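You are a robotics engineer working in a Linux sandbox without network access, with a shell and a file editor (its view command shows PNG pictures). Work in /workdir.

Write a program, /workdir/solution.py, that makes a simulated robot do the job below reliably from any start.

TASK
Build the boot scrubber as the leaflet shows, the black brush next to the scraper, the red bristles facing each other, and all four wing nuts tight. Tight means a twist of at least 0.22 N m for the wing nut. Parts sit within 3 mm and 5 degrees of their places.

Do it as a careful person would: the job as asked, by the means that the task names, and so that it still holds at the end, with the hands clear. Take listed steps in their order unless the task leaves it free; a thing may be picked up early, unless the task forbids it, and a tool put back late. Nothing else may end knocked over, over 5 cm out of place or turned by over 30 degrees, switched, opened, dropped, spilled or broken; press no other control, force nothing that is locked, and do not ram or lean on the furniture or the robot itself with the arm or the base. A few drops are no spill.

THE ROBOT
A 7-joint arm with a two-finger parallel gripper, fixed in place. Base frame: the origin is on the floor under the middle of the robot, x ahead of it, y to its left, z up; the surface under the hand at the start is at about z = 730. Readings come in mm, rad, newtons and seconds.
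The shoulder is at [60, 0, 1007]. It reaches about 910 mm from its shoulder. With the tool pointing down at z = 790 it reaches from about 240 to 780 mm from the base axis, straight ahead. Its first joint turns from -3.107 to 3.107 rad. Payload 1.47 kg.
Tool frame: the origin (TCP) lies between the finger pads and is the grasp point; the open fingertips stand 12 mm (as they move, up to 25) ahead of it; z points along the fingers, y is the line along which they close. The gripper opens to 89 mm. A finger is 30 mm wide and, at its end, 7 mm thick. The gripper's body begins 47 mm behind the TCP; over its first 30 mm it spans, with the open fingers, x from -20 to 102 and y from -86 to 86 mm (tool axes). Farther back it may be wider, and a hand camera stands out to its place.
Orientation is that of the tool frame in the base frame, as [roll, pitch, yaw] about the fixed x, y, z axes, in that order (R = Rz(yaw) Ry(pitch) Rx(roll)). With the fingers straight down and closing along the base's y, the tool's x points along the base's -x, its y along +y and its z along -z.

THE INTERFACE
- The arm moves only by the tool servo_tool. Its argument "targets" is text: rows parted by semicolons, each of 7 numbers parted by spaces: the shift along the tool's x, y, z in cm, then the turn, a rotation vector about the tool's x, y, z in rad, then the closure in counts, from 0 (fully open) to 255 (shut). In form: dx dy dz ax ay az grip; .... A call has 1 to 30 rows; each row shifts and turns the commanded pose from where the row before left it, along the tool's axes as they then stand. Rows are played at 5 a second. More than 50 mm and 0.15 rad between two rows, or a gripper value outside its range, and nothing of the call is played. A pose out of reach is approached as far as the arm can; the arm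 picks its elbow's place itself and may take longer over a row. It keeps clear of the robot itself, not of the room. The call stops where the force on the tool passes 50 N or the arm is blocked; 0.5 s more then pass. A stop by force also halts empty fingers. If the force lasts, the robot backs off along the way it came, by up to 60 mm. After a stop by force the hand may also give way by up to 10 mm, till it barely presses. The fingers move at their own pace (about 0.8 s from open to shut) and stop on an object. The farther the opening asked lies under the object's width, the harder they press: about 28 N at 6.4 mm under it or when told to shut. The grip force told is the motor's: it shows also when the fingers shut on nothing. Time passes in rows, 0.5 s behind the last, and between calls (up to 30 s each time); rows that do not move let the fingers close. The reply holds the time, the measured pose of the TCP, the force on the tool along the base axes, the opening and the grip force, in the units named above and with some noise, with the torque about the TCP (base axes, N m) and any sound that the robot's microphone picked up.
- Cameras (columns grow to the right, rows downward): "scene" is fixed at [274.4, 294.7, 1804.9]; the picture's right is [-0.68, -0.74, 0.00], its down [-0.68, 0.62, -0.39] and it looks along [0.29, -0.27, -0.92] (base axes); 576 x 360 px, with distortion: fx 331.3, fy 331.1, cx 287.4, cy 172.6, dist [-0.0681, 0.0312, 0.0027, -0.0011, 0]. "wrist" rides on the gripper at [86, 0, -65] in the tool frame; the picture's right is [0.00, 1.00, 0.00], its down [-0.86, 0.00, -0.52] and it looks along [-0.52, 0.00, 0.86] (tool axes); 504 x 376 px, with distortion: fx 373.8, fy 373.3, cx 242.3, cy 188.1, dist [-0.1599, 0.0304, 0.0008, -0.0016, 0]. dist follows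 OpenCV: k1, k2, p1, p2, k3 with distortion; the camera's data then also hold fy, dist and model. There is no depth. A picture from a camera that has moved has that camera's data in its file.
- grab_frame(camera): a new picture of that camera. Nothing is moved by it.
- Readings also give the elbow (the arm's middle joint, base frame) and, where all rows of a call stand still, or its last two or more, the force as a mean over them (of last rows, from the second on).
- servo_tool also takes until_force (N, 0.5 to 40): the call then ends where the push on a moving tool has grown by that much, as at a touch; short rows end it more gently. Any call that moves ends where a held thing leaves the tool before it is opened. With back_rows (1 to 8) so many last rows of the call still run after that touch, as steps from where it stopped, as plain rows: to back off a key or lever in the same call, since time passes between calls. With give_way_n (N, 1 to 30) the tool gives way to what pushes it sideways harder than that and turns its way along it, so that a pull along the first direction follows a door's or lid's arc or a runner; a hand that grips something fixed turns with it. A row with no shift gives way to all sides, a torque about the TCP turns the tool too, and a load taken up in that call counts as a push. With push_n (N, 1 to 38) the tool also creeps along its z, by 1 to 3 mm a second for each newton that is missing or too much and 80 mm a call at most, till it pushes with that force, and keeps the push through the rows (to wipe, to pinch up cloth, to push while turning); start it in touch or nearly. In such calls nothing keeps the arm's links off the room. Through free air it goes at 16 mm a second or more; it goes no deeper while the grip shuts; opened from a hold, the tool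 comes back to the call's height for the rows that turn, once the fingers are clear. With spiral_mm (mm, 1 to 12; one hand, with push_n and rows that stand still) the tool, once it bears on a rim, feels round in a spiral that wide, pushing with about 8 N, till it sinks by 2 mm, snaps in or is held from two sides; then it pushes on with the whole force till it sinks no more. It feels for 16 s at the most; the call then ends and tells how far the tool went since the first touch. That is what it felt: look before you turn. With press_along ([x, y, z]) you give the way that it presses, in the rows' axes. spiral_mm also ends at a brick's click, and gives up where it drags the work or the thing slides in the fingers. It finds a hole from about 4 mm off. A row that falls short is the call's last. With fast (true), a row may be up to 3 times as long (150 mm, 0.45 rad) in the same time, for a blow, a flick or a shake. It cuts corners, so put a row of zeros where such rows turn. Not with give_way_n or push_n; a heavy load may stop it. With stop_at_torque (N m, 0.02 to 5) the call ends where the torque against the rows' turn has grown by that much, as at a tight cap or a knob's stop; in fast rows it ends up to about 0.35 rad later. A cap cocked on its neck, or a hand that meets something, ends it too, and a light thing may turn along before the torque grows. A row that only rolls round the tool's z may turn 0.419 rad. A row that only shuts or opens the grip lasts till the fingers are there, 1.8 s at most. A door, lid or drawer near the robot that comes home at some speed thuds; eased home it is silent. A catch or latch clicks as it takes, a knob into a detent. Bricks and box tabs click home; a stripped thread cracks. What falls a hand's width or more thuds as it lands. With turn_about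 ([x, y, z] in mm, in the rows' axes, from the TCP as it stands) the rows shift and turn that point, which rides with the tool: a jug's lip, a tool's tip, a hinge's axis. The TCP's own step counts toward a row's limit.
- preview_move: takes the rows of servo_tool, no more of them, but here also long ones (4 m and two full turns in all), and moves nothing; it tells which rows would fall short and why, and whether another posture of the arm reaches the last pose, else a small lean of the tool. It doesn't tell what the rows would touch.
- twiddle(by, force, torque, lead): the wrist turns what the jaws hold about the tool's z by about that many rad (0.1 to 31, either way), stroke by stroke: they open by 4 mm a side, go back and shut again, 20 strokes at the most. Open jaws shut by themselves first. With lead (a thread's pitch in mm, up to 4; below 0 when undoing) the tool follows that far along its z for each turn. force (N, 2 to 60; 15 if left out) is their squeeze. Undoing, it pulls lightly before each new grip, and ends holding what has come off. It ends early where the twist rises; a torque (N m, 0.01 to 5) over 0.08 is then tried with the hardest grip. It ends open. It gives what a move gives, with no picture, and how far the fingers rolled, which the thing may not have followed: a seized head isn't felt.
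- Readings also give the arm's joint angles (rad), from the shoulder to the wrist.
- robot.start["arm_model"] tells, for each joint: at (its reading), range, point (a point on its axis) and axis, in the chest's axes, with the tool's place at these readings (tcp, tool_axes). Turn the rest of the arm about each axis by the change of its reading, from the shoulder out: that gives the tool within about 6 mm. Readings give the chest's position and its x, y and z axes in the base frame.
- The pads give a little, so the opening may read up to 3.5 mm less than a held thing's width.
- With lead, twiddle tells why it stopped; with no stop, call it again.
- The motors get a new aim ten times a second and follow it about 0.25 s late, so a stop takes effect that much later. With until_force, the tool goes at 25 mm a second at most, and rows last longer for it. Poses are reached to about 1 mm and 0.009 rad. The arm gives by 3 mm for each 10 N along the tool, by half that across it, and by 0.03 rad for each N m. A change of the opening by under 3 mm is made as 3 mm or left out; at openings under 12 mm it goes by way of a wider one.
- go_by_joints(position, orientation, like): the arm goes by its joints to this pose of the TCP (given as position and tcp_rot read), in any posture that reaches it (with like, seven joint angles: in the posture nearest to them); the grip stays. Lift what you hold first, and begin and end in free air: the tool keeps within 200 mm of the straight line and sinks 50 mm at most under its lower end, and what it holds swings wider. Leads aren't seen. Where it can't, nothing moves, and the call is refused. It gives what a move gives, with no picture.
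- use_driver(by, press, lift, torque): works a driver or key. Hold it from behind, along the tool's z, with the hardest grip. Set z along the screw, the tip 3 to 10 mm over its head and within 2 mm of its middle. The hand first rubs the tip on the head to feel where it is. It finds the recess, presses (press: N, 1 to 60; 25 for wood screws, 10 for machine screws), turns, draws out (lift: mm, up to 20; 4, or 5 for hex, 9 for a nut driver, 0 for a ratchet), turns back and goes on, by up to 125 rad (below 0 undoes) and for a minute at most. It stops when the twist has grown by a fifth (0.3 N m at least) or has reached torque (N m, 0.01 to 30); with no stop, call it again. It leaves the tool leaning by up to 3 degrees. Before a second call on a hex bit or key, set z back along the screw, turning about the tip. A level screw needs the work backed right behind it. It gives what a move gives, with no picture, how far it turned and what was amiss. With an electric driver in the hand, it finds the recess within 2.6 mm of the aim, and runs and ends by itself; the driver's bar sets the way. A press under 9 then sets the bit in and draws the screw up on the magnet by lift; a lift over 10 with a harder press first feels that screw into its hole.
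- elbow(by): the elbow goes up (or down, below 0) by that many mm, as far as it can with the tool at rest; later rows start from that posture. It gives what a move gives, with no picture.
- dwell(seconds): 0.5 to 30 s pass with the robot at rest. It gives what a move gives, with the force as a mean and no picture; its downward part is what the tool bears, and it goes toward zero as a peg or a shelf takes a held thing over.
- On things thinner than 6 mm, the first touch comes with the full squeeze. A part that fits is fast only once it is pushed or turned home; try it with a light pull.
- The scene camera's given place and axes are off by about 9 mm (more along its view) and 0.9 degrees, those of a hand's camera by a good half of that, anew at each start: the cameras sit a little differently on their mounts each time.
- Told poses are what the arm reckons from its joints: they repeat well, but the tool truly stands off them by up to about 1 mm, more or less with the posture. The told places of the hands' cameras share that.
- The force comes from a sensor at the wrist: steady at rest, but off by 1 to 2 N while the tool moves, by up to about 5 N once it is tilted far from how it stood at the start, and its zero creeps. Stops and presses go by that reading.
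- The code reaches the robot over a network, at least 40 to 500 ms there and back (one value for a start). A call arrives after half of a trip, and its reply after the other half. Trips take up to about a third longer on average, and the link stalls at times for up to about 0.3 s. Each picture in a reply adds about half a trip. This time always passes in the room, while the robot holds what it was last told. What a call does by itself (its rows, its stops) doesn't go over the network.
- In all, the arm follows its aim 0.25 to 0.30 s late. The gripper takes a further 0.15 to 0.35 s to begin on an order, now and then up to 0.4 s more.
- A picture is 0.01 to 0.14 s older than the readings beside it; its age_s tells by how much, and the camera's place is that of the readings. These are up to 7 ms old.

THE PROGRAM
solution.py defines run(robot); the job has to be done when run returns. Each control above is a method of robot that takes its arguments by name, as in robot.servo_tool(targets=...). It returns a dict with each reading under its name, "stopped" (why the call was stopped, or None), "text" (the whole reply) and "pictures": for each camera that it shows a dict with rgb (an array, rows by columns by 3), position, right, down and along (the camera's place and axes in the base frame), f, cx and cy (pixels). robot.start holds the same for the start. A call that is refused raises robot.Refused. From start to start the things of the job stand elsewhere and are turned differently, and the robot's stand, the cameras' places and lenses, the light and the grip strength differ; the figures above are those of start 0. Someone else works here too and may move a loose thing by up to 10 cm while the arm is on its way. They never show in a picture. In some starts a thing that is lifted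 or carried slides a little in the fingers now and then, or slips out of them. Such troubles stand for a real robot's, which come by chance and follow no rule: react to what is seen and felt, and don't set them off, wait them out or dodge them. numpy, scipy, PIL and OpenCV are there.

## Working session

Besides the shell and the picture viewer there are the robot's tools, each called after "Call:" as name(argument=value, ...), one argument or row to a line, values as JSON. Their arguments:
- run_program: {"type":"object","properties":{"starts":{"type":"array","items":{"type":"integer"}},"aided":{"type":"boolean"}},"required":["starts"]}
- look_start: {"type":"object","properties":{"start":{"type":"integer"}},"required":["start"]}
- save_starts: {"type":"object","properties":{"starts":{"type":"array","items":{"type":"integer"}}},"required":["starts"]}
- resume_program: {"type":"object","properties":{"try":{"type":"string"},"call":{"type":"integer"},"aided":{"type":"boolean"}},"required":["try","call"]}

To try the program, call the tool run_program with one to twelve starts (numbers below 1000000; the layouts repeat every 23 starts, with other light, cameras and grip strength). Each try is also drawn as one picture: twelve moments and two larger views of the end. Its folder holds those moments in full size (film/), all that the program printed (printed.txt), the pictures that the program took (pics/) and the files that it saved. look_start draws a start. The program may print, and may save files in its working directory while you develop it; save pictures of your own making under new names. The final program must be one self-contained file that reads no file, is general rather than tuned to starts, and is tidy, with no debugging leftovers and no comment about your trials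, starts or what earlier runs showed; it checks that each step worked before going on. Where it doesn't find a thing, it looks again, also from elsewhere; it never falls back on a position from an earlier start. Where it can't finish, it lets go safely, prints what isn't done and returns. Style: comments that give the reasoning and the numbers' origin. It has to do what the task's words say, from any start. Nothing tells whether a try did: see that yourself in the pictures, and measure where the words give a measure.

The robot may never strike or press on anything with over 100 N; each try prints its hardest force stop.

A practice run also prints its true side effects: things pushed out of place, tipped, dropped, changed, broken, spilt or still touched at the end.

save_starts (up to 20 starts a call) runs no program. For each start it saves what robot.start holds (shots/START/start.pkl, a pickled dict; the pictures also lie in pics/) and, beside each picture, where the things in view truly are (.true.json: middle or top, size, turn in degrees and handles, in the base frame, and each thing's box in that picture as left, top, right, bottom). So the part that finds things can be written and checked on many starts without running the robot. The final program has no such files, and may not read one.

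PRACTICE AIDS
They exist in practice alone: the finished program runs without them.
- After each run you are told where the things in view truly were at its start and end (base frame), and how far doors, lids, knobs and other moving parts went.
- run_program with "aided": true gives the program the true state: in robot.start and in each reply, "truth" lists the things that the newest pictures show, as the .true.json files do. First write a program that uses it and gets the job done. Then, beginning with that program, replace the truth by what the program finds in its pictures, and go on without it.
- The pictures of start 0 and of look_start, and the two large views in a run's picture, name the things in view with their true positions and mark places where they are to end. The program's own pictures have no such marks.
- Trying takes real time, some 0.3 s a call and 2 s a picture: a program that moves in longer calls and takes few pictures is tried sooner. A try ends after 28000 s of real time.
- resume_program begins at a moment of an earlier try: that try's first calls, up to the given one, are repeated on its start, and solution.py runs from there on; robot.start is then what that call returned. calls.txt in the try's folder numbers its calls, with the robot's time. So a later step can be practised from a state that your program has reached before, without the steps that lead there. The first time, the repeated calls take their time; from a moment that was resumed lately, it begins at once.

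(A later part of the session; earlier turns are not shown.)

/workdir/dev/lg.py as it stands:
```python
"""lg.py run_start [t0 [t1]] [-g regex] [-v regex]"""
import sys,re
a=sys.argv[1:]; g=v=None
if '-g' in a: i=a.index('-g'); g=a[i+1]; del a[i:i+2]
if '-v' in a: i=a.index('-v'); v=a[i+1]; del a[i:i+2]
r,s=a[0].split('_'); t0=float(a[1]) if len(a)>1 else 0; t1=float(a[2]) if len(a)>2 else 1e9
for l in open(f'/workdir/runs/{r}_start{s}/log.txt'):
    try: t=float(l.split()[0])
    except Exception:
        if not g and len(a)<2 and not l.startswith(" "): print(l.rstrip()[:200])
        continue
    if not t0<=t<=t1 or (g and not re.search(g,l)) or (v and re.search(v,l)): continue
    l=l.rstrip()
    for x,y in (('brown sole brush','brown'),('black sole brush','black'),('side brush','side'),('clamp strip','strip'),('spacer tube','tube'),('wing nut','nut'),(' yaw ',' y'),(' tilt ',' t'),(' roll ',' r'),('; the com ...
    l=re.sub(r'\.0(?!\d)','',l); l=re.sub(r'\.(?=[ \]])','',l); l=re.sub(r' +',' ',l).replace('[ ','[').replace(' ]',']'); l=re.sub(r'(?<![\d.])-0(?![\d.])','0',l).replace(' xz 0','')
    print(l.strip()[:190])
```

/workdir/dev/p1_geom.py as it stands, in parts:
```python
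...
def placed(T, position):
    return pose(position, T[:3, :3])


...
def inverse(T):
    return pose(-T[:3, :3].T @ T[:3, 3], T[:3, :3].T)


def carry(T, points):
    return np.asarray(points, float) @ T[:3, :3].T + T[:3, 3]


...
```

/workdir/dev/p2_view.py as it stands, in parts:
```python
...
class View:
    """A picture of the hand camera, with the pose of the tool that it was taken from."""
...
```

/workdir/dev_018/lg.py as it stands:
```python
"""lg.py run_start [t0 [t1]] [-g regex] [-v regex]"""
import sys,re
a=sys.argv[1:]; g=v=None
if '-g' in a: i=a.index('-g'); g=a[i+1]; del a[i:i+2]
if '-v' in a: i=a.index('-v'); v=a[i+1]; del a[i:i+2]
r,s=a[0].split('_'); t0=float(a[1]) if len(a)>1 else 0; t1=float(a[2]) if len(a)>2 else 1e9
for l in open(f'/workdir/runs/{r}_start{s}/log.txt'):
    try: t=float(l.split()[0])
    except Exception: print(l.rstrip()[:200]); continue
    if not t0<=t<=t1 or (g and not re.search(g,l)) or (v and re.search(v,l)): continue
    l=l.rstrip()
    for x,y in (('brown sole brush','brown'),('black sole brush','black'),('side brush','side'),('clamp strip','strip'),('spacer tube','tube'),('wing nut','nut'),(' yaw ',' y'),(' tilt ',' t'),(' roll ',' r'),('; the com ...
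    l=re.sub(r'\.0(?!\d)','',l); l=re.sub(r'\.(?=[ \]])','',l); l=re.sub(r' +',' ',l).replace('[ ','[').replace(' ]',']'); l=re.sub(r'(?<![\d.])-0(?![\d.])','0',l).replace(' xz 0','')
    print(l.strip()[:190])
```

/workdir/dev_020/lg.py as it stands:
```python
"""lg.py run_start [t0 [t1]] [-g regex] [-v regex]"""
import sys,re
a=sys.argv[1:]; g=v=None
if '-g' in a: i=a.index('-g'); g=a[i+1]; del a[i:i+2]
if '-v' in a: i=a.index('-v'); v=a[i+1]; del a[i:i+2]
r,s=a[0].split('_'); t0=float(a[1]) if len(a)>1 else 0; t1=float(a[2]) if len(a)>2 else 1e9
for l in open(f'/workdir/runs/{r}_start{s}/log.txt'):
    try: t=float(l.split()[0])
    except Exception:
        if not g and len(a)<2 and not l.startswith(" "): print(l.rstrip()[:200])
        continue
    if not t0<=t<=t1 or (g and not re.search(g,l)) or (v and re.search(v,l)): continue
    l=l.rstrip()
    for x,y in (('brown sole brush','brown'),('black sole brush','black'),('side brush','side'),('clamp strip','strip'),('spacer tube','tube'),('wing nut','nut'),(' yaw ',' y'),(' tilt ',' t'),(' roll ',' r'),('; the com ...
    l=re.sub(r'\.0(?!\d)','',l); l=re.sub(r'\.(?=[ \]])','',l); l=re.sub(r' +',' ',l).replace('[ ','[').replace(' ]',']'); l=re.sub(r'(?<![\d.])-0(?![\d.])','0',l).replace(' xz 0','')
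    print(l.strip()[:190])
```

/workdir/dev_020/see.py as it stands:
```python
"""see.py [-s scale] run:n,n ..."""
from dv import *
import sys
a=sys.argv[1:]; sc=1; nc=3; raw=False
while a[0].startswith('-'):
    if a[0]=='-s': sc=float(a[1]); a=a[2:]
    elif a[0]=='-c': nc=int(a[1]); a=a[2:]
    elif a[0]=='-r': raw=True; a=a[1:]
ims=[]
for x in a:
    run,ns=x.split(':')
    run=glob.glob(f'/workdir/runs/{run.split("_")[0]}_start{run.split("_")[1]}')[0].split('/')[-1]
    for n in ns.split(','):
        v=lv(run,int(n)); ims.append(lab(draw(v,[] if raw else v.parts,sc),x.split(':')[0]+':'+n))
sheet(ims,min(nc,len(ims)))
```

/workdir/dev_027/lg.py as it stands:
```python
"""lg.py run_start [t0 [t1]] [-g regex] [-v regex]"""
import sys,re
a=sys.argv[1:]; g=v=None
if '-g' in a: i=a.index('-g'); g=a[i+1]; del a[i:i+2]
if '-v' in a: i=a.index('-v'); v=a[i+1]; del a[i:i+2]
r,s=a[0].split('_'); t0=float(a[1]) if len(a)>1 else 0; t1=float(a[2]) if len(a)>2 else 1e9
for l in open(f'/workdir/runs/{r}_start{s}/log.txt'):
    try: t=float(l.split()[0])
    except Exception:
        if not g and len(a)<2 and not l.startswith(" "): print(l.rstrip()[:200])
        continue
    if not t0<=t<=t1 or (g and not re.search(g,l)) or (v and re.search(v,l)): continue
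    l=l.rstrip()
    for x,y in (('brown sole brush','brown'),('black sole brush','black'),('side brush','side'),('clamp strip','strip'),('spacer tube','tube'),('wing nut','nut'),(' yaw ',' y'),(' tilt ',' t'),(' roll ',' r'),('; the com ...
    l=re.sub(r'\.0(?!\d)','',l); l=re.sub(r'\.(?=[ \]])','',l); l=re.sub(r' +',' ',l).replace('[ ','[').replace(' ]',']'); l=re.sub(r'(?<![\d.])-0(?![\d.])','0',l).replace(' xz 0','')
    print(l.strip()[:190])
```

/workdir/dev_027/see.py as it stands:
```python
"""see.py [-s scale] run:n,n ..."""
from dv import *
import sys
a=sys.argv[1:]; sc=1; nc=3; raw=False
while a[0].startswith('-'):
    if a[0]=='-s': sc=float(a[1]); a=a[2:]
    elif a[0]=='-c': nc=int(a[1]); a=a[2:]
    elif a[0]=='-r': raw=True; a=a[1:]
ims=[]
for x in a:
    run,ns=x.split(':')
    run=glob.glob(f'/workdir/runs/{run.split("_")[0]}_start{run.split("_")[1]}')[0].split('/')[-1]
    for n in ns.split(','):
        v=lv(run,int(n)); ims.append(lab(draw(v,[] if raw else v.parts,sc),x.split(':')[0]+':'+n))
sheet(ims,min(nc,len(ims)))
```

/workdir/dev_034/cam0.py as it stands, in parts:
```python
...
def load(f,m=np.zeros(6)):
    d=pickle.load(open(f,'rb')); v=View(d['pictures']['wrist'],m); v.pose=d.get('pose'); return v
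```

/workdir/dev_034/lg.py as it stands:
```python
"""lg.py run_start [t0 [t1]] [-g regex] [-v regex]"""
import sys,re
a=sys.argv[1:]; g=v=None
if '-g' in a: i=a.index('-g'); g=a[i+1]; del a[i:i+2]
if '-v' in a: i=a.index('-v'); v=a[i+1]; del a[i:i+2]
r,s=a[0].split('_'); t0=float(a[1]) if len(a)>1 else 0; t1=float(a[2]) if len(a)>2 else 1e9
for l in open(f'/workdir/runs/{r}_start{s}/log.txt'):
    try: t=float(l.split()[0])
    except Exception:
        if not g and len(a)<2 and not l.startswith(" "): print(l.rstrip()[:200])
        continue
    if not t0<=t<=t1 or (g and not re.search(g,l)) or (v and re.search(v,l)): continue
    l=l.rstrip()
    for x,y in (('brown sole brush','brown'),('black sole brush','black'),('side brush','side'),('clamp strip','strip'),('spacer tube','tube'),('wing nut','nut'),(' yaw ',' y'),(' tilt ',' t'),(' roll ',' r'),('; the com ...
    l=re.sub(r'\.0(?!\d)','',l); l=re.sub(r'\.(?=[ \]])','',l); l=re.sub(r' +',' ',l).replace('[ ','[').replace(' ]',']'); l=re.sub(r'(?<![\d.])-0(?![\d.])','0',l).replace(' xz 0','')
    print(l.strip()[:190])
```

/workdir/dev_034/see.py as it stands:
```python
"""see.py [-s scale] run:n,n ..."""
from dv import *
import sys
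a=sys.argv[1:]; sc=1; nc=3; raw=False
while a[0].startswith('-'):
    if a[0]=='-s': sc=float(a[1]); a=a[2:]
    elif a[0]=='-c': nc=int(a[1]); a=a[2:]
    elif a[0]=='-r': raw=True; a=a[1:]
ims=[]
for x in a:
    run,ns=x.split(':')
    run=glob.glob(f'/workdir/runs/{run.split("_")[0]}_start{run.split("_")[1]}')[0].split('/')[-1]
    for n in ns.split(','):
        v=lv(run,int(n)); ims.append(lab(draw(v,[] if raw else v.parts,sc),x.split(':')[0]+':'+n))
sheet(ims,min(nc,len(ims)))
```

```bash
cd /workdir/dev; for r in ../runs/030_start*; do n=$(basename $r | sed 's/_start/_/'); python3 lg.py $n | awk -v n=$n '/fetch /{f=$3} /TROUBLE the place|plan stage/{if (f=="black") print n, f, $0}' | cut -c1-150; done; for r in ../runs/034_start*; do n=$(basename $r | sed 's/_start/_/'); python3 lg.py $n | awk -v n=$n '/fetch /{f=$3} /TROUBLE the place|plan stage|grip /{if (f=="black") print n, f, $0}' | cut -c1-150; done; sed -n 88,104p ../runs/034_start254/trace.txt | cut -c1-260
```

```text
030_184 black 143.9 plan stage y32 t30 r0 w 40 58 cost 66 -> [405 -110.6 730.6] y32 t30 r0
030_185 black 297.6 plan stage y-94 t9 r-20 w 44 70 cost 150 rough -> [375.1 -158.6 730.4] y-34 t9 r-20
030_185 black 304.6 TROUBLE the place is out of reach
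030_187 black 129.8 plan stage y-97 t19 r-20 w 44 70 cost 174.4 rough -> [404.5 -268.8 730.7] y-37 t19 r-20
030_188 black 111.8 plan stage y-97 t19 r-20 w 44 70 cost 167.2 rough -> [387 -288.4 730.4] y-37 t19 r-20
030_189 black 133.5 plan stage y-118 t0 r-26 w 44 70 cost 152 rough -> [374.3 -240.8 730] y-38 t0 r-26
030_190 black 113.8 plan stage y-94 t19 r-20 w 44 70 cost 160 rough -> [371.1 -220.4 730] y-34 t19 r-20
030_191 black 120.7 plan stage y-42 t22 r8 w 40 58 cost 44.4 -> [404.6 -19.3 730.1] y54 t30 r0
030_192 black 170.2 plan stage y-60 t29 r-14 w 44 70 cost 165.2 rough -> [388.6 -117.4 730.2] y20 t29 r-14
030_193 black 110 plan stage y-127 t0 r-26 w 44 70 cost 152 rough -> [404.2 -87.7 731.2] y-7 t0 r-26
030_194 black 113.5 plan stage y-116 t0 r-26 w 44 70 cost 152 rough -> [403 -159.2 729.2] y-36 t0 r-26
030_196 black 127.2 plan stage y-93 t9 r-26 w 44 70 cost 169.2 rough -> [373.5 -320.5 730.4] y-53 t9 r-26
034_241 black 140.8 plan stage y-92 t10 r-14 w 44 70 cost 138 rough -> [387.5 -68.6 730.1] y8 t10 r-14
034_241 black 147.8 grip 40.8 off [0.2 -0.3 -0.4] f [0.7 0 0]
034_241 black 177.9 grip 39.9 off [0.2 0.2 0.7] f [0.2 0.1 0.6]
034_243 black 170.5 plan stage y-85 t40 r0 w 40 58 cost 74.4 -> [404.6 -160.4 730.1] y-85 t40 r0
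034_243 black 176.7 grip 39.9 off [-0.4 -0.2 -1.1] f [-1 -0.7 -0.4]
034_243 black 208.3 grip 39.9 off [-0.6 -0.1 0] f [-0.3 0.1 -0.1]
034_244 black 138.8 plan stage y-90 t0 r-14 w 44 70 cost 128 rough -> [402.1 180.8 730.4] y30 t0 r-14
034_244 black 146.3 grip 40.9 off [-0.4 -0.3 -0.4] f [0.4 0.2 2.3]
034_244 black 178.4 grip 39.9 off [-1.1 -0.1 0.1] f [0.1 0.2 -0.5]
034_245 black 143.2 grip 40 off [-0.4 0 -0.7] f [-0.8 -0.2 0.2]
034_246 black 133.1 grip 39.9 off [0.2 -1 -0.2] f [0.1 -0.8 -0.2]
034_247 black 136.1 grip 39.9 off [1.2 -0.3 -0.6] f [0.4 -0.2 1.7]
034_248 black 134.8 plan stage y-93 t9 r-20 w 44 70 cost 150 rough -> [402.3 -81.6 729.9] y-13 t9 r-20
034_248 black 141.8 grip 41.2 off [1.3 -3.1 -4.9] f [-0.9 0.5 5.1]
034_248 black 141.8 TROUBLE the place is out of reach
034_248 black 178.4 grip 40 off [-0.5 0.1 0.3] f [0.2 -0.3 0]
034_249 black 147.7 plan stage y-93 t9 r-20 w 44 70 cost 150 rough -> [388 -197.5 730.5] y-33 t9 r-20
034_249 black 154.8 grip 40.4 off [0.7 -2.1 -3.2] f [-0.4 0 4.3]
034_249 black 186.8 grip 40 off [0 -0.4 -0.7] f [-0.2 0 0.3]
034_250 black 124 plan stage y-92 t10 r-14 w 44 70 cost 138 rough -> [402.9 -149.1 730.3] y-32 t10 r-14
034_250 black 131 grip 40.8 off [0.1 -0.5 -0.5] f [0.6 -0.1 1.8]
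034_250 black 161.9 grip 40 off [-0.5 -0.1 -0.1] f [0 0.1 0.1]
034_251 black 118.2 plan stage y-92 t10 r-14 w 44 70 cost 138 rough -> [402.2 12.5 730.2] y8 t10 r-14
034_251 black 124.4 grip 40.9 off [-0.1 -0.3 -1] f [0.2 -0.2 2.2]
034_251 black 124.4 TROUBLE the place is out of reach
034_251 black 157.7 grip 39.9 off [0.7 0.8 -0.2] f [0.1 0.3 0.4]
034_252 black 122.5 plan stage y-92 t19 r-14 w 44 70 cost 148 rough -> [401.3 -57.7 730.2] y28 t19 r-14
034_252 black 129.2 grip 40.8 off [0.4 -1 -0.6] f [1.8 -1.3 2.3]
034_252 black 145.2 plan stage y-87 t19 r-14 w 44 70 cost 148 rough -> [401.3 -57.7 730.2] y13 t19 r-14
034_252 black 152.9 grip 40.8 off [0.7 -0.9 -1.2] f [1.5 -1.3 2.9]
034_252 black 152.9 TROUBLE the place is out of reach
034_252 black 187 grip 39.9 off [-0.2 -0.4 -0.5] f [0.7 -0.1 -0.1]
034_254 black 173.3 plan stage y-93 t9 r-20 w 44 70 cost 150 rough -> [374.4 -159 729.7] y-33 t9 r-20
034_254 black 181 grip 40.5 off [1 -1.7 -2.5] f [-0.4 0.9 3.5]
034_254 black 181 TROUBLE the place is out of reach
034_254 black 201.7 plan stage y-86 t40 r0 w 40 58 cost 123.5 -> [374.4 -159 729.7] y-86 t40 r0
034_254 black 224.7 plan stage y-86 t40 r0 w 40 58 cost 143.5 -> [374.4 -159 729.7] y-86 t40 r0
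034_254 black 242 plan stage y-88 t10 r-14 w 44 70 cost 138 rough -> [374.4 -159 729.7] y-8 t10 r-14
034_254 black 250.3 grip 40.8 off [0.5 0.4 -0.6] f [0.9 0 1.9]
034_254 black 284.6 grip 39.9 off [0.2 -0.5 0] f [-0.4 0 -0.4]
119 261.6 servo_tool 12 {'until_force': 3} [372.1, -162.1, 763.9] f [0.1, 0.2, -0.1] t [-0.06, -0.01, -0.02] w 40.8 25.1 q [-0.42, 0.04, -0.06, 2.73, 0.63, 0.31, -0.96] stopped in row 7: the force on the tool changed by as much as was aske []
120 263.0 servo_tool 1 {} [372.1, -162.1, 763.9] f [0.1, 0.4, -0.1] t [-0.07, 0.01, -0.01] w 49.5 0.1 q [-0.42, 0.04, -0.06, 2.73, 0.63, 0.31, -0.96]  []
121 264.9 servo_tool 5 {} [371.3, -161.5, 893.5] f [0.4, 0.5, -0.1] t [-0.08, 0.05, -0.01] w 49.5 0.0 q [-0.5, -0.37, -0.07, 2.67, 0.23, 0.76, -0.61]  []
122 266.4 servo_tool 1 {} [371.5, -161.7, 913.1] f [0.2, 0.4, -0.2] t [-0.07, 0.01, -0.01] w 88.8 0.0 q [-0.5, -0.41, -0.07, 2.64, 0.22, 0.82, -0.59]  []
123 270.3 go_by_joints  {} [376.8, -128.7, 908.8] f [0.3, 0.4, -0.5] t [-0.1, 0.02, -0.02] w 88.8 0.0 q [-0.18, -0.37, 0.03, 2.63, -0.53, 0.94, 1.86]  []
125 275.0 go_by_joints  {} [377.2, -160.1, 887.2] f [-0.4, 0.2, -0.3] t [-0.04, -0.07, 0.0] w 88.8 0.0 q [-0.4, -0.15, -0.04, 2.42, -0.07, 1.04, 2.87]  []
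126 276.7 servo_tool 3 {} [377.0, -159.6, 809.3] f [-0.2, 0.1, -0.2] t [-0.03, -0.05, 0.02] w 57.6 0.0 q [-0.4, 0.02, -0.04, 2.5, -0.08, 0.79, 2.88]  []
128 282.5 servo_tool 10 {'until_force': 6} [375.0, -160.0, 761.1] f [-0.3, 0.2, -0.4] t [-0.04, -0.05, 0.0] w 57.6 0.0 q [-0.39, 0.15, -0.05, 2.52, -0.09, 0.63, 2.89]  []
129 284.6 servo_tool 1 {} [374.7, -160.1, 760.9] f [-0.4, 0.0, -0.4] t [-0.02, -0.05, 0.0] w 39.9 25.5 q [-0.39, 0.15, -0.05, 2.52, -0.09, 0.63, 2.89]  []
130 286.6 servo_tool 5 {} [374.5, -159.3, 891.7] f [-0.5, 0.1, -1.2] t [-0.03, -0.07, 0.0] w 39.9 25.7 q [-0.38, -0.16, -0.05, 2.42, -0.08, 1.05, 2.87]  []
131 289.2 go_by_joints  {} [623.8, -57.3, 891.5] f [0.1, 0.4, -1.1] t [-0.09, 0.01, 0.0] w 39.9 25.7 q [-0.03, 0.39, -0.02, 1.77, -0.21, 0.99, 1.65]  []
133 291.4 servo_tool 4 {} [623.4, -57.3, 806.1] f [0.3, 0.3, -1.0] t [-0.06, 0.04, 0.0] w 39.9 25.8 q [-0.02, 0.52, -0.03, 1.84, -0.23, 0.79, 1.69]  []
134 292.9 servo_tool 3 {'until_force': 5} [623.9, -57.2, 794.7] f [0.3, 0.1, -0.9] t [-0.03, 0.03, 0.0] w 39.9 26.0 q [-0.02, 0.54, -0.04, 1.84, -0.23, 0.77, 1.69]  []
135 295.7 servo_tool 10 {'until_force': 3} [623.2, -57.1, 785.7] f [0.1, 0.1, -1.0] t [-0.03, 0.0, 0.0] w 39.9 26.1 q [-0.01, 0.55, -0.04, 1.84, -0.23, 0.75, 1.7]  []
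136 296.7 servo_tool 1 {'until_force': 14} [623.3, -57.0, 783.8] f [0.1, 0.3, -1.1] t [-0.06, 0.01, 0.0] w 39.9 25.6 q [-0.01, 0.56, -0.04, 1.84, -0.23, 0.74, 1.7]  []
137 298.1 servo_tool 1 {} [623.4, -57.0, 783.9] f [0.2, 0.3, -0.3] t [-0.06, 0.01, 0.01] w 49.2 0.0 q [-0.01, 0.56, -0.04, 1.84, -0.23, 0.74, 1.7]  []
138 299.3 servo_tool 2 {} [622.8, -56.7, 828.8] f [0.2, 0.3, -0.5] t [-0.06, 0.02, 0.0] w 49.2 0.0 q [-0.01, 0.47, -0.04, 1.83, -0.22, 0.84, 1.67]  []
```

```bash
cd /workdir/dev; awk '$2>199 && $2<232' ../runs/034_start254/trace.txt | cut -c1-230; python3 lg.py 034_243 110 215 | cut -c1-200; python3 see.py -s 1 -c 2 034_254:24 034_254:27
```

```text
90 200.0 go_by_joints  {} [758.6, -261.2, 933.3] f [1.3, 1.0, -0.5] t [-0.15, 0.11, -0.11] w 57.6 0.1 q [-0.15, 0.96, -0.04, 0.86, -0.69, 1.22, 1.54]  []
91 201.7 servo_tool 4 {} [766.7, -264.3, 822.0] f [1.0, 0.7, 0.1] t [-0.09, 0.08, -0.08] w 57.6 0.0 q [-0.15, 1.13, -0.08, 0.87, -0.7, 1.07, 1.65]  []
93 206.8 servo_tool 9 {'until_force': 6} [767.5, -263.6, 785.9] f [1.2, 0.1, 0.3] t [-0.05, 0.09, -0.1] w 57.6 0.1 q [-0.15, 1.19, -0.09, 0.85, -0.7, 1.03, 1.68] stopped in row 9: the force on the tool changed by as much as was as
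94 208.4 servo_tool 4 {} [764.9, -261.9, 889.8] f [0.8, 0.7, -0.1] t [-0.11, 0.06, -0.07] w 57.6 0.1 q [-0.14, 1.03, -0.09, 0.86, -0.66, 1.15, 1.57]  []
95 210.1 servo_tool 3 {} [751.5, -257.2, 968.4] f [1.1, 0.8, -0.4] t [-0.15, 0.09, -0.11] w 88.5 0.1 q [-0.12, 0.9, -0.1, 0.88, -0.64, 1.25, 1.5]  []
96 214.6 go_by_joints  {} [710.2, -357.8, 968.8] f [0.9, 0.7, 0.7] t [-0.14, 0.16, -0.01] w 88.5 0.0 q [-0.69, 0.92, -0.0, 0.84, 0.71, 1.27, -1.5]  []
98 219.7 go_by_joints  {} [763.2, -253.4, 933.6] f [1.0, 0.6, -0.3] t [-0.12, 0.09, -0.09] w 88.5 0.1 q [-0.14, 0.94, -0.06, 0.9, -0.68, 1.18, 1.53]  []
100 223.2 servo_tool 2 {} [762.7, -262.5, 888.4] f [0.9, 0.9, -0.3] t [-0.15, 0.06, -0.08] w 57.6 0.2 q [-0.14, 1.02, -0.08, 0.89, -0.68, 1.14, 1.58]  []
101 224.7 servo_tool 3 {} [766.6, -263.4, 822.7] f [1.0, 0.6, 0.2] t [-0.09, 0.08, -0.09] w 57.6 0.1 q [-0.14, 1.13, -0.1, 0.87, -0.68, 1.07, 1.64]  []
103 229.5 servo_tool 9 {'until_force': 6} [766.2, -264.7, 784.3] f [1.0, -2.0, 0.8] t [0.12, 0.11, -0.07] w 57.6 0.1 q [-0.14, 1.2, -0.11, 0.85, -0.68, 1.03, 1.66] stopped in row 9: the force on the tool changed by as much as was 
104 231.3 servo_tool 4 {} [764.7, -261.9, 888.9] f [1.0, 0.9, -0.4] t [-0.15, 0.08, -0.09] w 57.6 0.0 q [-0.13, 1.03, -0.11, 0.86, -0.64, 1.15, 1.57]  []
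110.6 astray [0.7 -1.4 4.2] [-1 -0.4 4.5] 1 {} False
110.6 grip 43.6 off [1.4 -2.4 -3.4] f [-1 -0.4 4.5]
114.5 in hand 14 DOUBT [0 0 0] [] w 34.3 brown [404.3 -160.2 879.9] y150 t0 | [405 -161 874] y-30 t11
119.5 put down dz 9.46 True
122.6 fetch brown [404.8 -160.9 758.7] y150 t0 call 49
125.6 seen 15 brown [407 -159.8 749] y150 t0 [0.95 0.95] | [406 -159 749] y-30 t0
132.7 seen 16 brown [406.6 -159.5 749] y150 t0 [0.9 0.86] | [406 -159 749] y-30 t0
132.7 plan final y-30 t5 r0 w 40 58 cost 12.2 -> [748.3 -59.5 748.1] y-90 t5 r0
139.1 grip 39.9 off [-0.2 0.2 -0.6] f [0.1 -0.1 -0.1]
143.9 in hand 17 [1.6 0 0] [64 0.86] w 39.9 brown [748.5 -60.7 879.8] y90 t0 | [747 -60 880] y-89 t0
149.9 lowered [0.3 -0.1 4.4] drop 3.54 f [-0.1 -0.2 -0.7]
157.1 pressed 0 1.11 f [-0.5 -0.1 0.6]
157.1 fetch black [765.5 -350.1 760.4] y95 t0 call 66
162.5 seen 18 black [764.9 -349.3 760.5] y95 t0 [1 1] | [764 -349 760] y-85 t0
170.5 seen 19 black [765.1 -348.7 760.6] y95 t0 [1 1] | [764 -349 760] y-85 t0
170.5 plan stage y-85 t40 r0 w 40 58 cost 74.4 -> [404.6 -160.4 730.1] y-85 t40 r0
176.7 grip 39.9 off [-0.4 -0.2 -1.1] f [-1 -0.7 -0.4]
181.3 in hand 20 [0 0 0] [0] w 39.9 black [404.1 -160.7 880.4] y95 t0 | [403 -160 880] y-85 t0
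186.8 put down dz 0.74 True
189.8 fetch black [404.8 -160.5 749.9] y95 t0 call 83
195.4 seen 21 black [404.6 -161.2 749.3] y95 t0 [0.99 0.99] | [404 -161 749] y-85 t0
202.1 seen 22 black [404.7 -161.5 749.6] y95 t0 [0.97 0.95] | [404 -161 749] y-85 t0
202.1 plan final y-85 t10 r0 w 40 58 cost 10 -> [624.3 -59.8 748.1] y-90 t10 r0
208.3 grip 39.9 off [-0.6 -0.1 0] f [-0.3 0.1 -0.1]
212.1 in hand 23 [-0.2 0 0] [72 0.75] w 39.9 black [624.6 -59.8 880.3] y90 t0 | [623 -58 880] y-90 t0
```

View /workdir/pics/t.png

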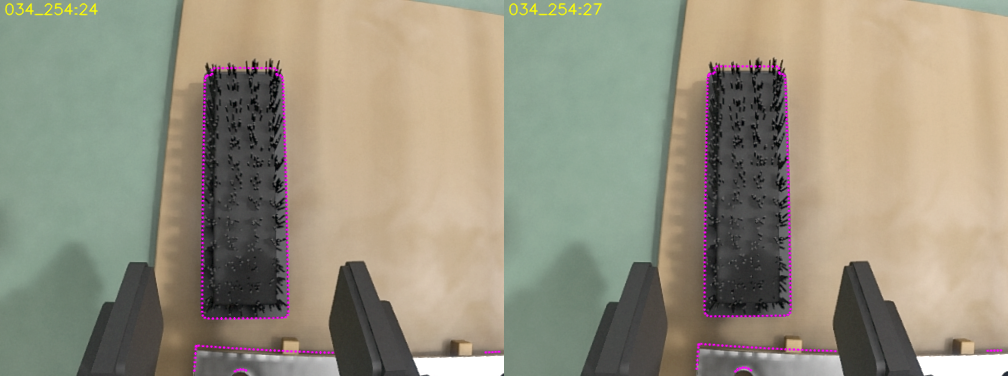

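```bash
cd /workdir/dev; python3 lg.py 034_254 790 1120 -v 'stroke|twist|pinch|ways' | cut -c1-190; python3 lg.py 034_254 1310 1420 -v 'stroke|twist|pinch|ways' | cut -c1-190; cat > e1.py <<'EOF'
from off import *
import pickle
for n,pos in ((24,[767.5,-263.6,785.9]),(27,[766.2,-264.7,784.3])):
    d=pickle.load(open(f'/workdir/runs/034_start254/v{n:03d}.pkl','rb'))
    v=View(d['picture'],d['opening'],d['mount'],d['balance'])
    T=placed(v.tool,pos)
    print(carry(inverse(T),[(753,-151,835),(753,-155,835)]).round(1))
EOF
python3 e1.py
```

```text
790.5 fetch nut [449.1 -38.9 738] y80 t89 xz 17 call 400
793.5 seen 72 nut [453.6 -38.2 743.4] y-114 t115 xz 30 [0.85 0.85] | [451 -39 738] y53 t90
801 seen 73 nut [452.5 -38 737.6] y53 t91 xz 18 [0.97 0.98] | [451 -39 738] y53 t90
804.1 plan stage y-37 t0 r0 w 37.69 49.69 cost 34.5 grounded -> [448.3 -15.4 732.4] y-77 t71 r0
810.3 TROUBLE the fingers closed to 14.7 mm
814 fetch nut [446.1 -267.9 737.8] y-137 t89 xz -1 call 411
815.8 seen 74 nut [447 -268.4 741.5] y-136 t61 xz 7 [0.9 0.9] | [445 -269 738] y-138 t90
820.3 seen 75 nut [446.4 -267.9 737.7] y-138 t89 xz -1 [0.96 0.99] | [445 -269 738] y-138 t90
829.3 seen 76 nut [446.3 -267.8 737.5] y-138 t90 [0.99 0.98] | [445 -269 738] y-138 t90
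829.3 plan stage y132 t0 r0 w 39.6 51.6 cost 30 -> [447.8 -180.9 731.8] y52 t75 r0
835.1 grip 38.7 off [-0.3 -0.5 -0.9] f [0.1 0.6 0.1]
840 in hand 77 [-0.4 -0.3 -0.3] [132 1] w 38.7 nut [448.7 -179 952.5] y143 t15 | [448 -180 954] y143 t15
844.6 put down dz 3.9 True
847.9 fetch nut [449.1 -178.5 740] y142 t0 call 429
853.1 not confirmed 78 nut [449.1 -178.5 740] y142 t0 [0.44 0.44] | [469 -166 737] y116 t119
853.1 found nut [471.4 -166.3 740.9] y116 t68 xz 18 0.86 | [469 -166 737] y116 t119
853.1 TROUBLE it is not where it was
853.1 fetch nut [471.4 -166.3 740.9] y116 t68 xz 18 call 432
855.9 seen 79 nut [470.6 -165.4 737] y115 t118 xz 5 [0.89 0.89] | [469 -166 737] y116 t119
861.5 seen 80 nut [470 -165.3 736] y117 t121 [0.93 0.97] | [469 -166 737] y116 t119
861.5 plan stage y11 t0 r0 w 36.98 48.98 cost 123 rough -> [440.7 -116.7 741.5] y-29 t0 r0
868.2 grip 38.7 off [-0.3 0 -0.6] f [-0.2 0.6 0.1]
872 in hand 81 [-0.8 -0.2 0.1] [152 0.97] w 38.7 nut [448.5 -118.9 867.6] y77 t121 | [448 -120 869] y77 t119
878.5 put down dz -0.16 True
881.8 fetch nut [448.8 -118.9 736.1] y77 t121 call 447
883.2 seen 82 nut [450.1 -119.6 736.3] y77 t119 [0.92 0.92] | [449 -120 737] y77 t119
891 seen 83 nut [450 -119.5 736.2] y78 t119 xz -1 [0.94 0.96] | [449 -120 737] y77 t119
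891 plan stage y-12 t0 r0 w 39.59 51.59 cost 30 grounded -> [443.1 -90.5 737.7] y-52 t29 r0
903.4 grip 38.7 off [0.4 0.1 -1] f [-1 1 4.6]
908.1 in hand 84 [-0.3 0 -0.1] [136 0.96] w 38.7 nut [449.5 -98.5 888.8] y37 t90 xz -1 | [448 -100 889] y37 t90
914.7 put down dz -0.31 True
918 fetch nut [448.6 -98.5 737.4] y37 t90 xz -1 call 463
920.6 seen 85 nut [451.4 -98.1 737.5] y37 t91 xz -9 [0.95 0.95] | [450 -99 738] y37 t90
930.9 seen 86 nut [451 -98.2 737] y38 t89 xz -16 [0.97 0.99] | [450 -99 738] y37 t90
940.3 seen 87 nut [450.9 -98.1 737.1] y38 t89 xz -17 [0.99 0.99] | [450 -99 738] y37 t90
940.3 plan stage y-52 t0 r0 w 37.93 49.93 cost 34.5 grounded -> [537.1 -219.9 742.8] y27 t74 r0
948.6 grip 38.1 off [0.7 -0.2 -1.6] f [0.1 -0.5 4.1]
948.6 SOUND ['heard: thud']
950.9 TROUBLE a move was stopped (row 8: the held thing left the tool)
953.4 fetch nut [454 -340.6 737.3] y83 t102 xz -3 call 479
956.1 seen 88 nut [454.7 -340.4 737.7] y82 t89 xz 6 [0.93 0.93] | [454 -341 738] y82 t90
961.8 seen 89 nut [454.6 -340 737.3] y82 t90 [0.95 0.97] | [454 -341 738] y82 t90
961.8 plan stage y-8 t0 r0 w 39.6 51.6 cost 30 -> [447.3 -240.3 731.8] y32 t75 r0
967.6 grip 38.7 off [-0.2 -0.5 0.5] f [0.2 0.1 -0.3]
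967.6 SOUND ['heard: thud']
970.2 TROUBLE a move was stopped (row 8: the held thing left the tool)
973.2 fetch nut [503.1 -422.5 749] y138 t88 xz 20 call 489
975.1 seen 90 nut [503.5 -422.5 748.6] y139 t90 xz 11 [0.96 0.96] | [502 -423 749] y-41 t90
975.1 found nut [420 -346.5 740.1] y-150 t0 0.8 | [418 -345 737] y-142 t119
982.9 seen 91 nut [503.1 -422.2 748.1] y139 t91 xz 18 [0.95 0.97] | [502 -423 749] y-41 t90
982.9 plan stage y-131 t0 r0 w 37.61 49.61 cost 30 grounded -> [447.2 -260.1 731.8] y30 t76 r0
991.4 grip 38.1 off [-0.3 -0.6 -1.3] f [0.5 0.2 2.9]
993.4 astray [-0.6 0.5 -3.7] [0.1 0.6 -0.2] 8 {} True
993.4 TROUBLE a move was stopped (row 5: the held thing left the tool)
994.4 astray [-0.6 0.5 -3.8] [0 0.6 -0.3] 1 {} False
995.8 astray [-0.7 0.5 -3.9] [0.1 0.5 -0.4] 1 {} False
995.8 fetch nut [417.1 -353.7 742.9] y-31 t68 xz 44 call 501
998.6 seen 92 nut [419.1 -344.7 742.5] y-143 t46 xz -2 [0.83 0.83] | [418 -345 737] y-142 t119
998.6 found nut [484.8 -432.9 737.9] y1 t88 xz 16 0.93 | [483 -433 739] y3 t88
1004 seen 93 nut [418.8 -344.2 736.2] y38 t118 [0.87 0.79] | [418 -345 737] y-142 t119
1009.8 seen 94 nut [419.1 -344.5 736.6] y-143 t119 [0.85 0.89] | [418 -345 737] y-142 t119
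1009.8 plan stage y-53 t0 r0 w 39.6 51.6 cost 39 grounded -> [439.5 -236.5 737.7] y167 t-29 r0
1018.1 grip 38.7 off [0.6 0.3 -1.6] f [0.8 0.4 3.2]
1023.5 in hand 95 [0.1 0 -0.3] [124 0.99] w 38.7 nut [448.7 -238.7 888.4] y77 t90 xz -1 | [448 -240 889] y77 t89
1030.2 put down dz 0.04 True
1033.6 fetch nut [449.9 -239.1 737.7] y77 t90 call 521
1038.8 seen 96 nut [455.8 -237.7 737.7] y78 t90 xz -16 [0.93 0.93] | [455 -238 738] y77 t90
1038.8 found nut [400.9 -164.5 738.3] y43 t86 xz 14 0.9 | [400 -165 738] y45 t90
1043.2 seen 97 nut [455.8 -237.5 737.4] y-103 t91 xz 17 [0.95 0.97] | [455 -238 738] y77 t90
1043.2 plan stage y-13 t0 r0 w 37.83 49.83 cost 34.5 grounded -> [537.1 -219.9 742.8] y28 t76 r0
1050.6 astray [-0.3 -2 2.5] [0.6 -0.8 0.9] 1 {} True
1050.6 TROUBLE the fingers closed to 14.7 mm
1052 astray [-0.5 -2 2.4] [0.2 0.2 -0.2] 1 {} False
1053.9 astray [-1.2 -1.8 2.4] [0.4 0.2 -0.5] 5 {} False
1053.9 fetch nut [400.9 -164.5 738.3] y43 t86 xz 14 call 532
1055.6 seen 98 nut [401.2 -164.4 737.8] y44 t89 xz 15 [0.92 0.92] | [400 -165 738] y45 t90
1059.9 seen 99 nut [401.1 -164.5 737.7] y45 t90 xz 17 [0.96 0.96] | [400 -165 738] y45 t90
1059.9 plan stage y-45 t0 r0 w 37.87 49.87 cost 30 grounded -> [402.9 -161.1 731.8] y54 t75 r0
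1068.2 TROUBLE the fingers closed to 0 mm
1071.9 fetch nut [484.8 -432.9 737.9] y1 t88 xz 16 call 542
1074.4 seen 100 nut [484.1 -432.4 738] y2 t88 xz 20 [0.96 0.96] | [483 -433 739] y3 t88
1080.1 seen 101 nut [483.9 -432 737.9] y3 t87 xz 21 [0.96 0.97] | [483 -433 739] y3 t88
1080.1 plan stage y2 t0 r0 w 20.71 32.71 cost 113 rough -> [440.6 -293.9 737.6] y62 t0 r0
1085.7 grip 14.7 off [0.3 -0.2 0.2] f [-0.1 0.4 -0.4]
1089.6 in hand 102 DOUBT [0 0 0] [108 0.18 0.24] w 14.4 nut [450 -298.6 869.7] y62 t87 xz 21 | [454 -303 871] y27 t92
1097.7 put down dz -0.24 True
1100.9 fetch nut [450 -298.8 737.9] y62 t88 xz 22 call 557
1105.5 seen 103 nut [454.9 -302.3 738.1] y25 t87 xz 13 [0.87 0.87] | [454 -303 738] y27 t90
1105.5 found nut [360.7 -161.8 743.7] y43 t54 xz 51 0.85 | [356 -157 737] y90 t119
1111.1 seen 104 nut [454.9 -302.3 737.5] y27 t91 xz 17 [0.96 0.97] | [454 -303 738] y27 t90
1111.1 plan stage y-63 t0 r0 w 37.83 44.83 cost 64.5 grounded -> [536.7 -220.8 743.4] y36 t71 r0
1119.4 grip 38.1 off [0.4 0.3 -1.6] f [0.6 0.1 2]
1314.5 put down dz 0 True
1317.8 fetch nut [448.8 -118.5 737.7] y110 t90 call 641
1320.5 seen 112 nut [450.8 -120.8 737.8] y109 t88 xz 12 [0.94 0.94] | [450 -122 738] y-71 t90
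1325.1 seen 113 nut [450.6 -120.7 737.4] y109 t91 xz 18 [0.95 0.97] | [450 -122 738] y-71 t90
1325.1 plan stage y19 t0 r0 w 37.81 49.81 cost 30 grounded -> [538.2 -221 742.8] y58 t76 r0
1333.3 grip 38.1 off [0.4 0.4 -1.2] f [-1.4 0.8 4.5]
1339.2 in hand 114 [-0.1 -0.1 -0.2] [142 0.97] w 38.1 nut [539.2 -218.8 952.6] y166 t15 xz 5 | [538 -220 953] y-14 t14
1342 TROUBLE a move was stopped (row 7: the held thing left the tool)
1346.4 fetch nut [437.4 -27 740] y-53 t0 call 656
1355.8 seen 116 nut [437.2 -27.2 740.2] y-53 t0 [0.93 0.9] | [436 -28 740] y127 t0
1361.1 seen 117 nut [437.3 -26.9 739.9] y127 t0 [0.94 0.96] | [436 -28 740] y127 t0
1361.1 plan final y-53 t0 r0 w 3 18 cost 0 -> [618 33.7 827.5] y0 t0 r0
1366.3 grip 3.6 off [0 0.6 -0.5] f [0.5 0.3 -0.3]
1368.1 TROUBLE a move was stopped (row 5: the held thing left the tool)
1370.6 fetch nut [433.9 -235.9 740.1] y-11 t0 call 669
1381.4 seen 119 nut [434.3 -235.8 740.3] y-12 t0 [0.9 0.86] | [433 -236 740] y-12 t0
1381.4 found nut [541.3 -193.1 747.4] y-18 t119 xz -1 0.97 | [540 -194 748] y-18 t119
1388 seen 120 nut [434.5 -235.4 740.1] y-12 t0 [0.92 0.92] | [433 -236 740] y-12 t0
1388 plan final y-12 t0 r0 w 3 18 cost 0 -> [618 33.7 827.5] y0 t0 r0
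1392.8 grip 3.6 off [-0.4 -0.4 -0.1] f [0.3 0.4 -0.3]
1397.1 in hand 121 [0.2 2.6 -0.1] [34 0.79] w 3.6 nut [617.9 31.3 868.3] y0 t0 | [617 30 869] y0 t0
1405.3 lowered [0.2 0.2 0.6] drop -2.59 f [-1.5 0.2 3.2]
[[ -55.2    6.9 -110.5]
 [ -52.1    7.2 -107.9]]
[[ -54.7    5.7 -112.5]
 [ -51.6    5.9 -109.9]]
```

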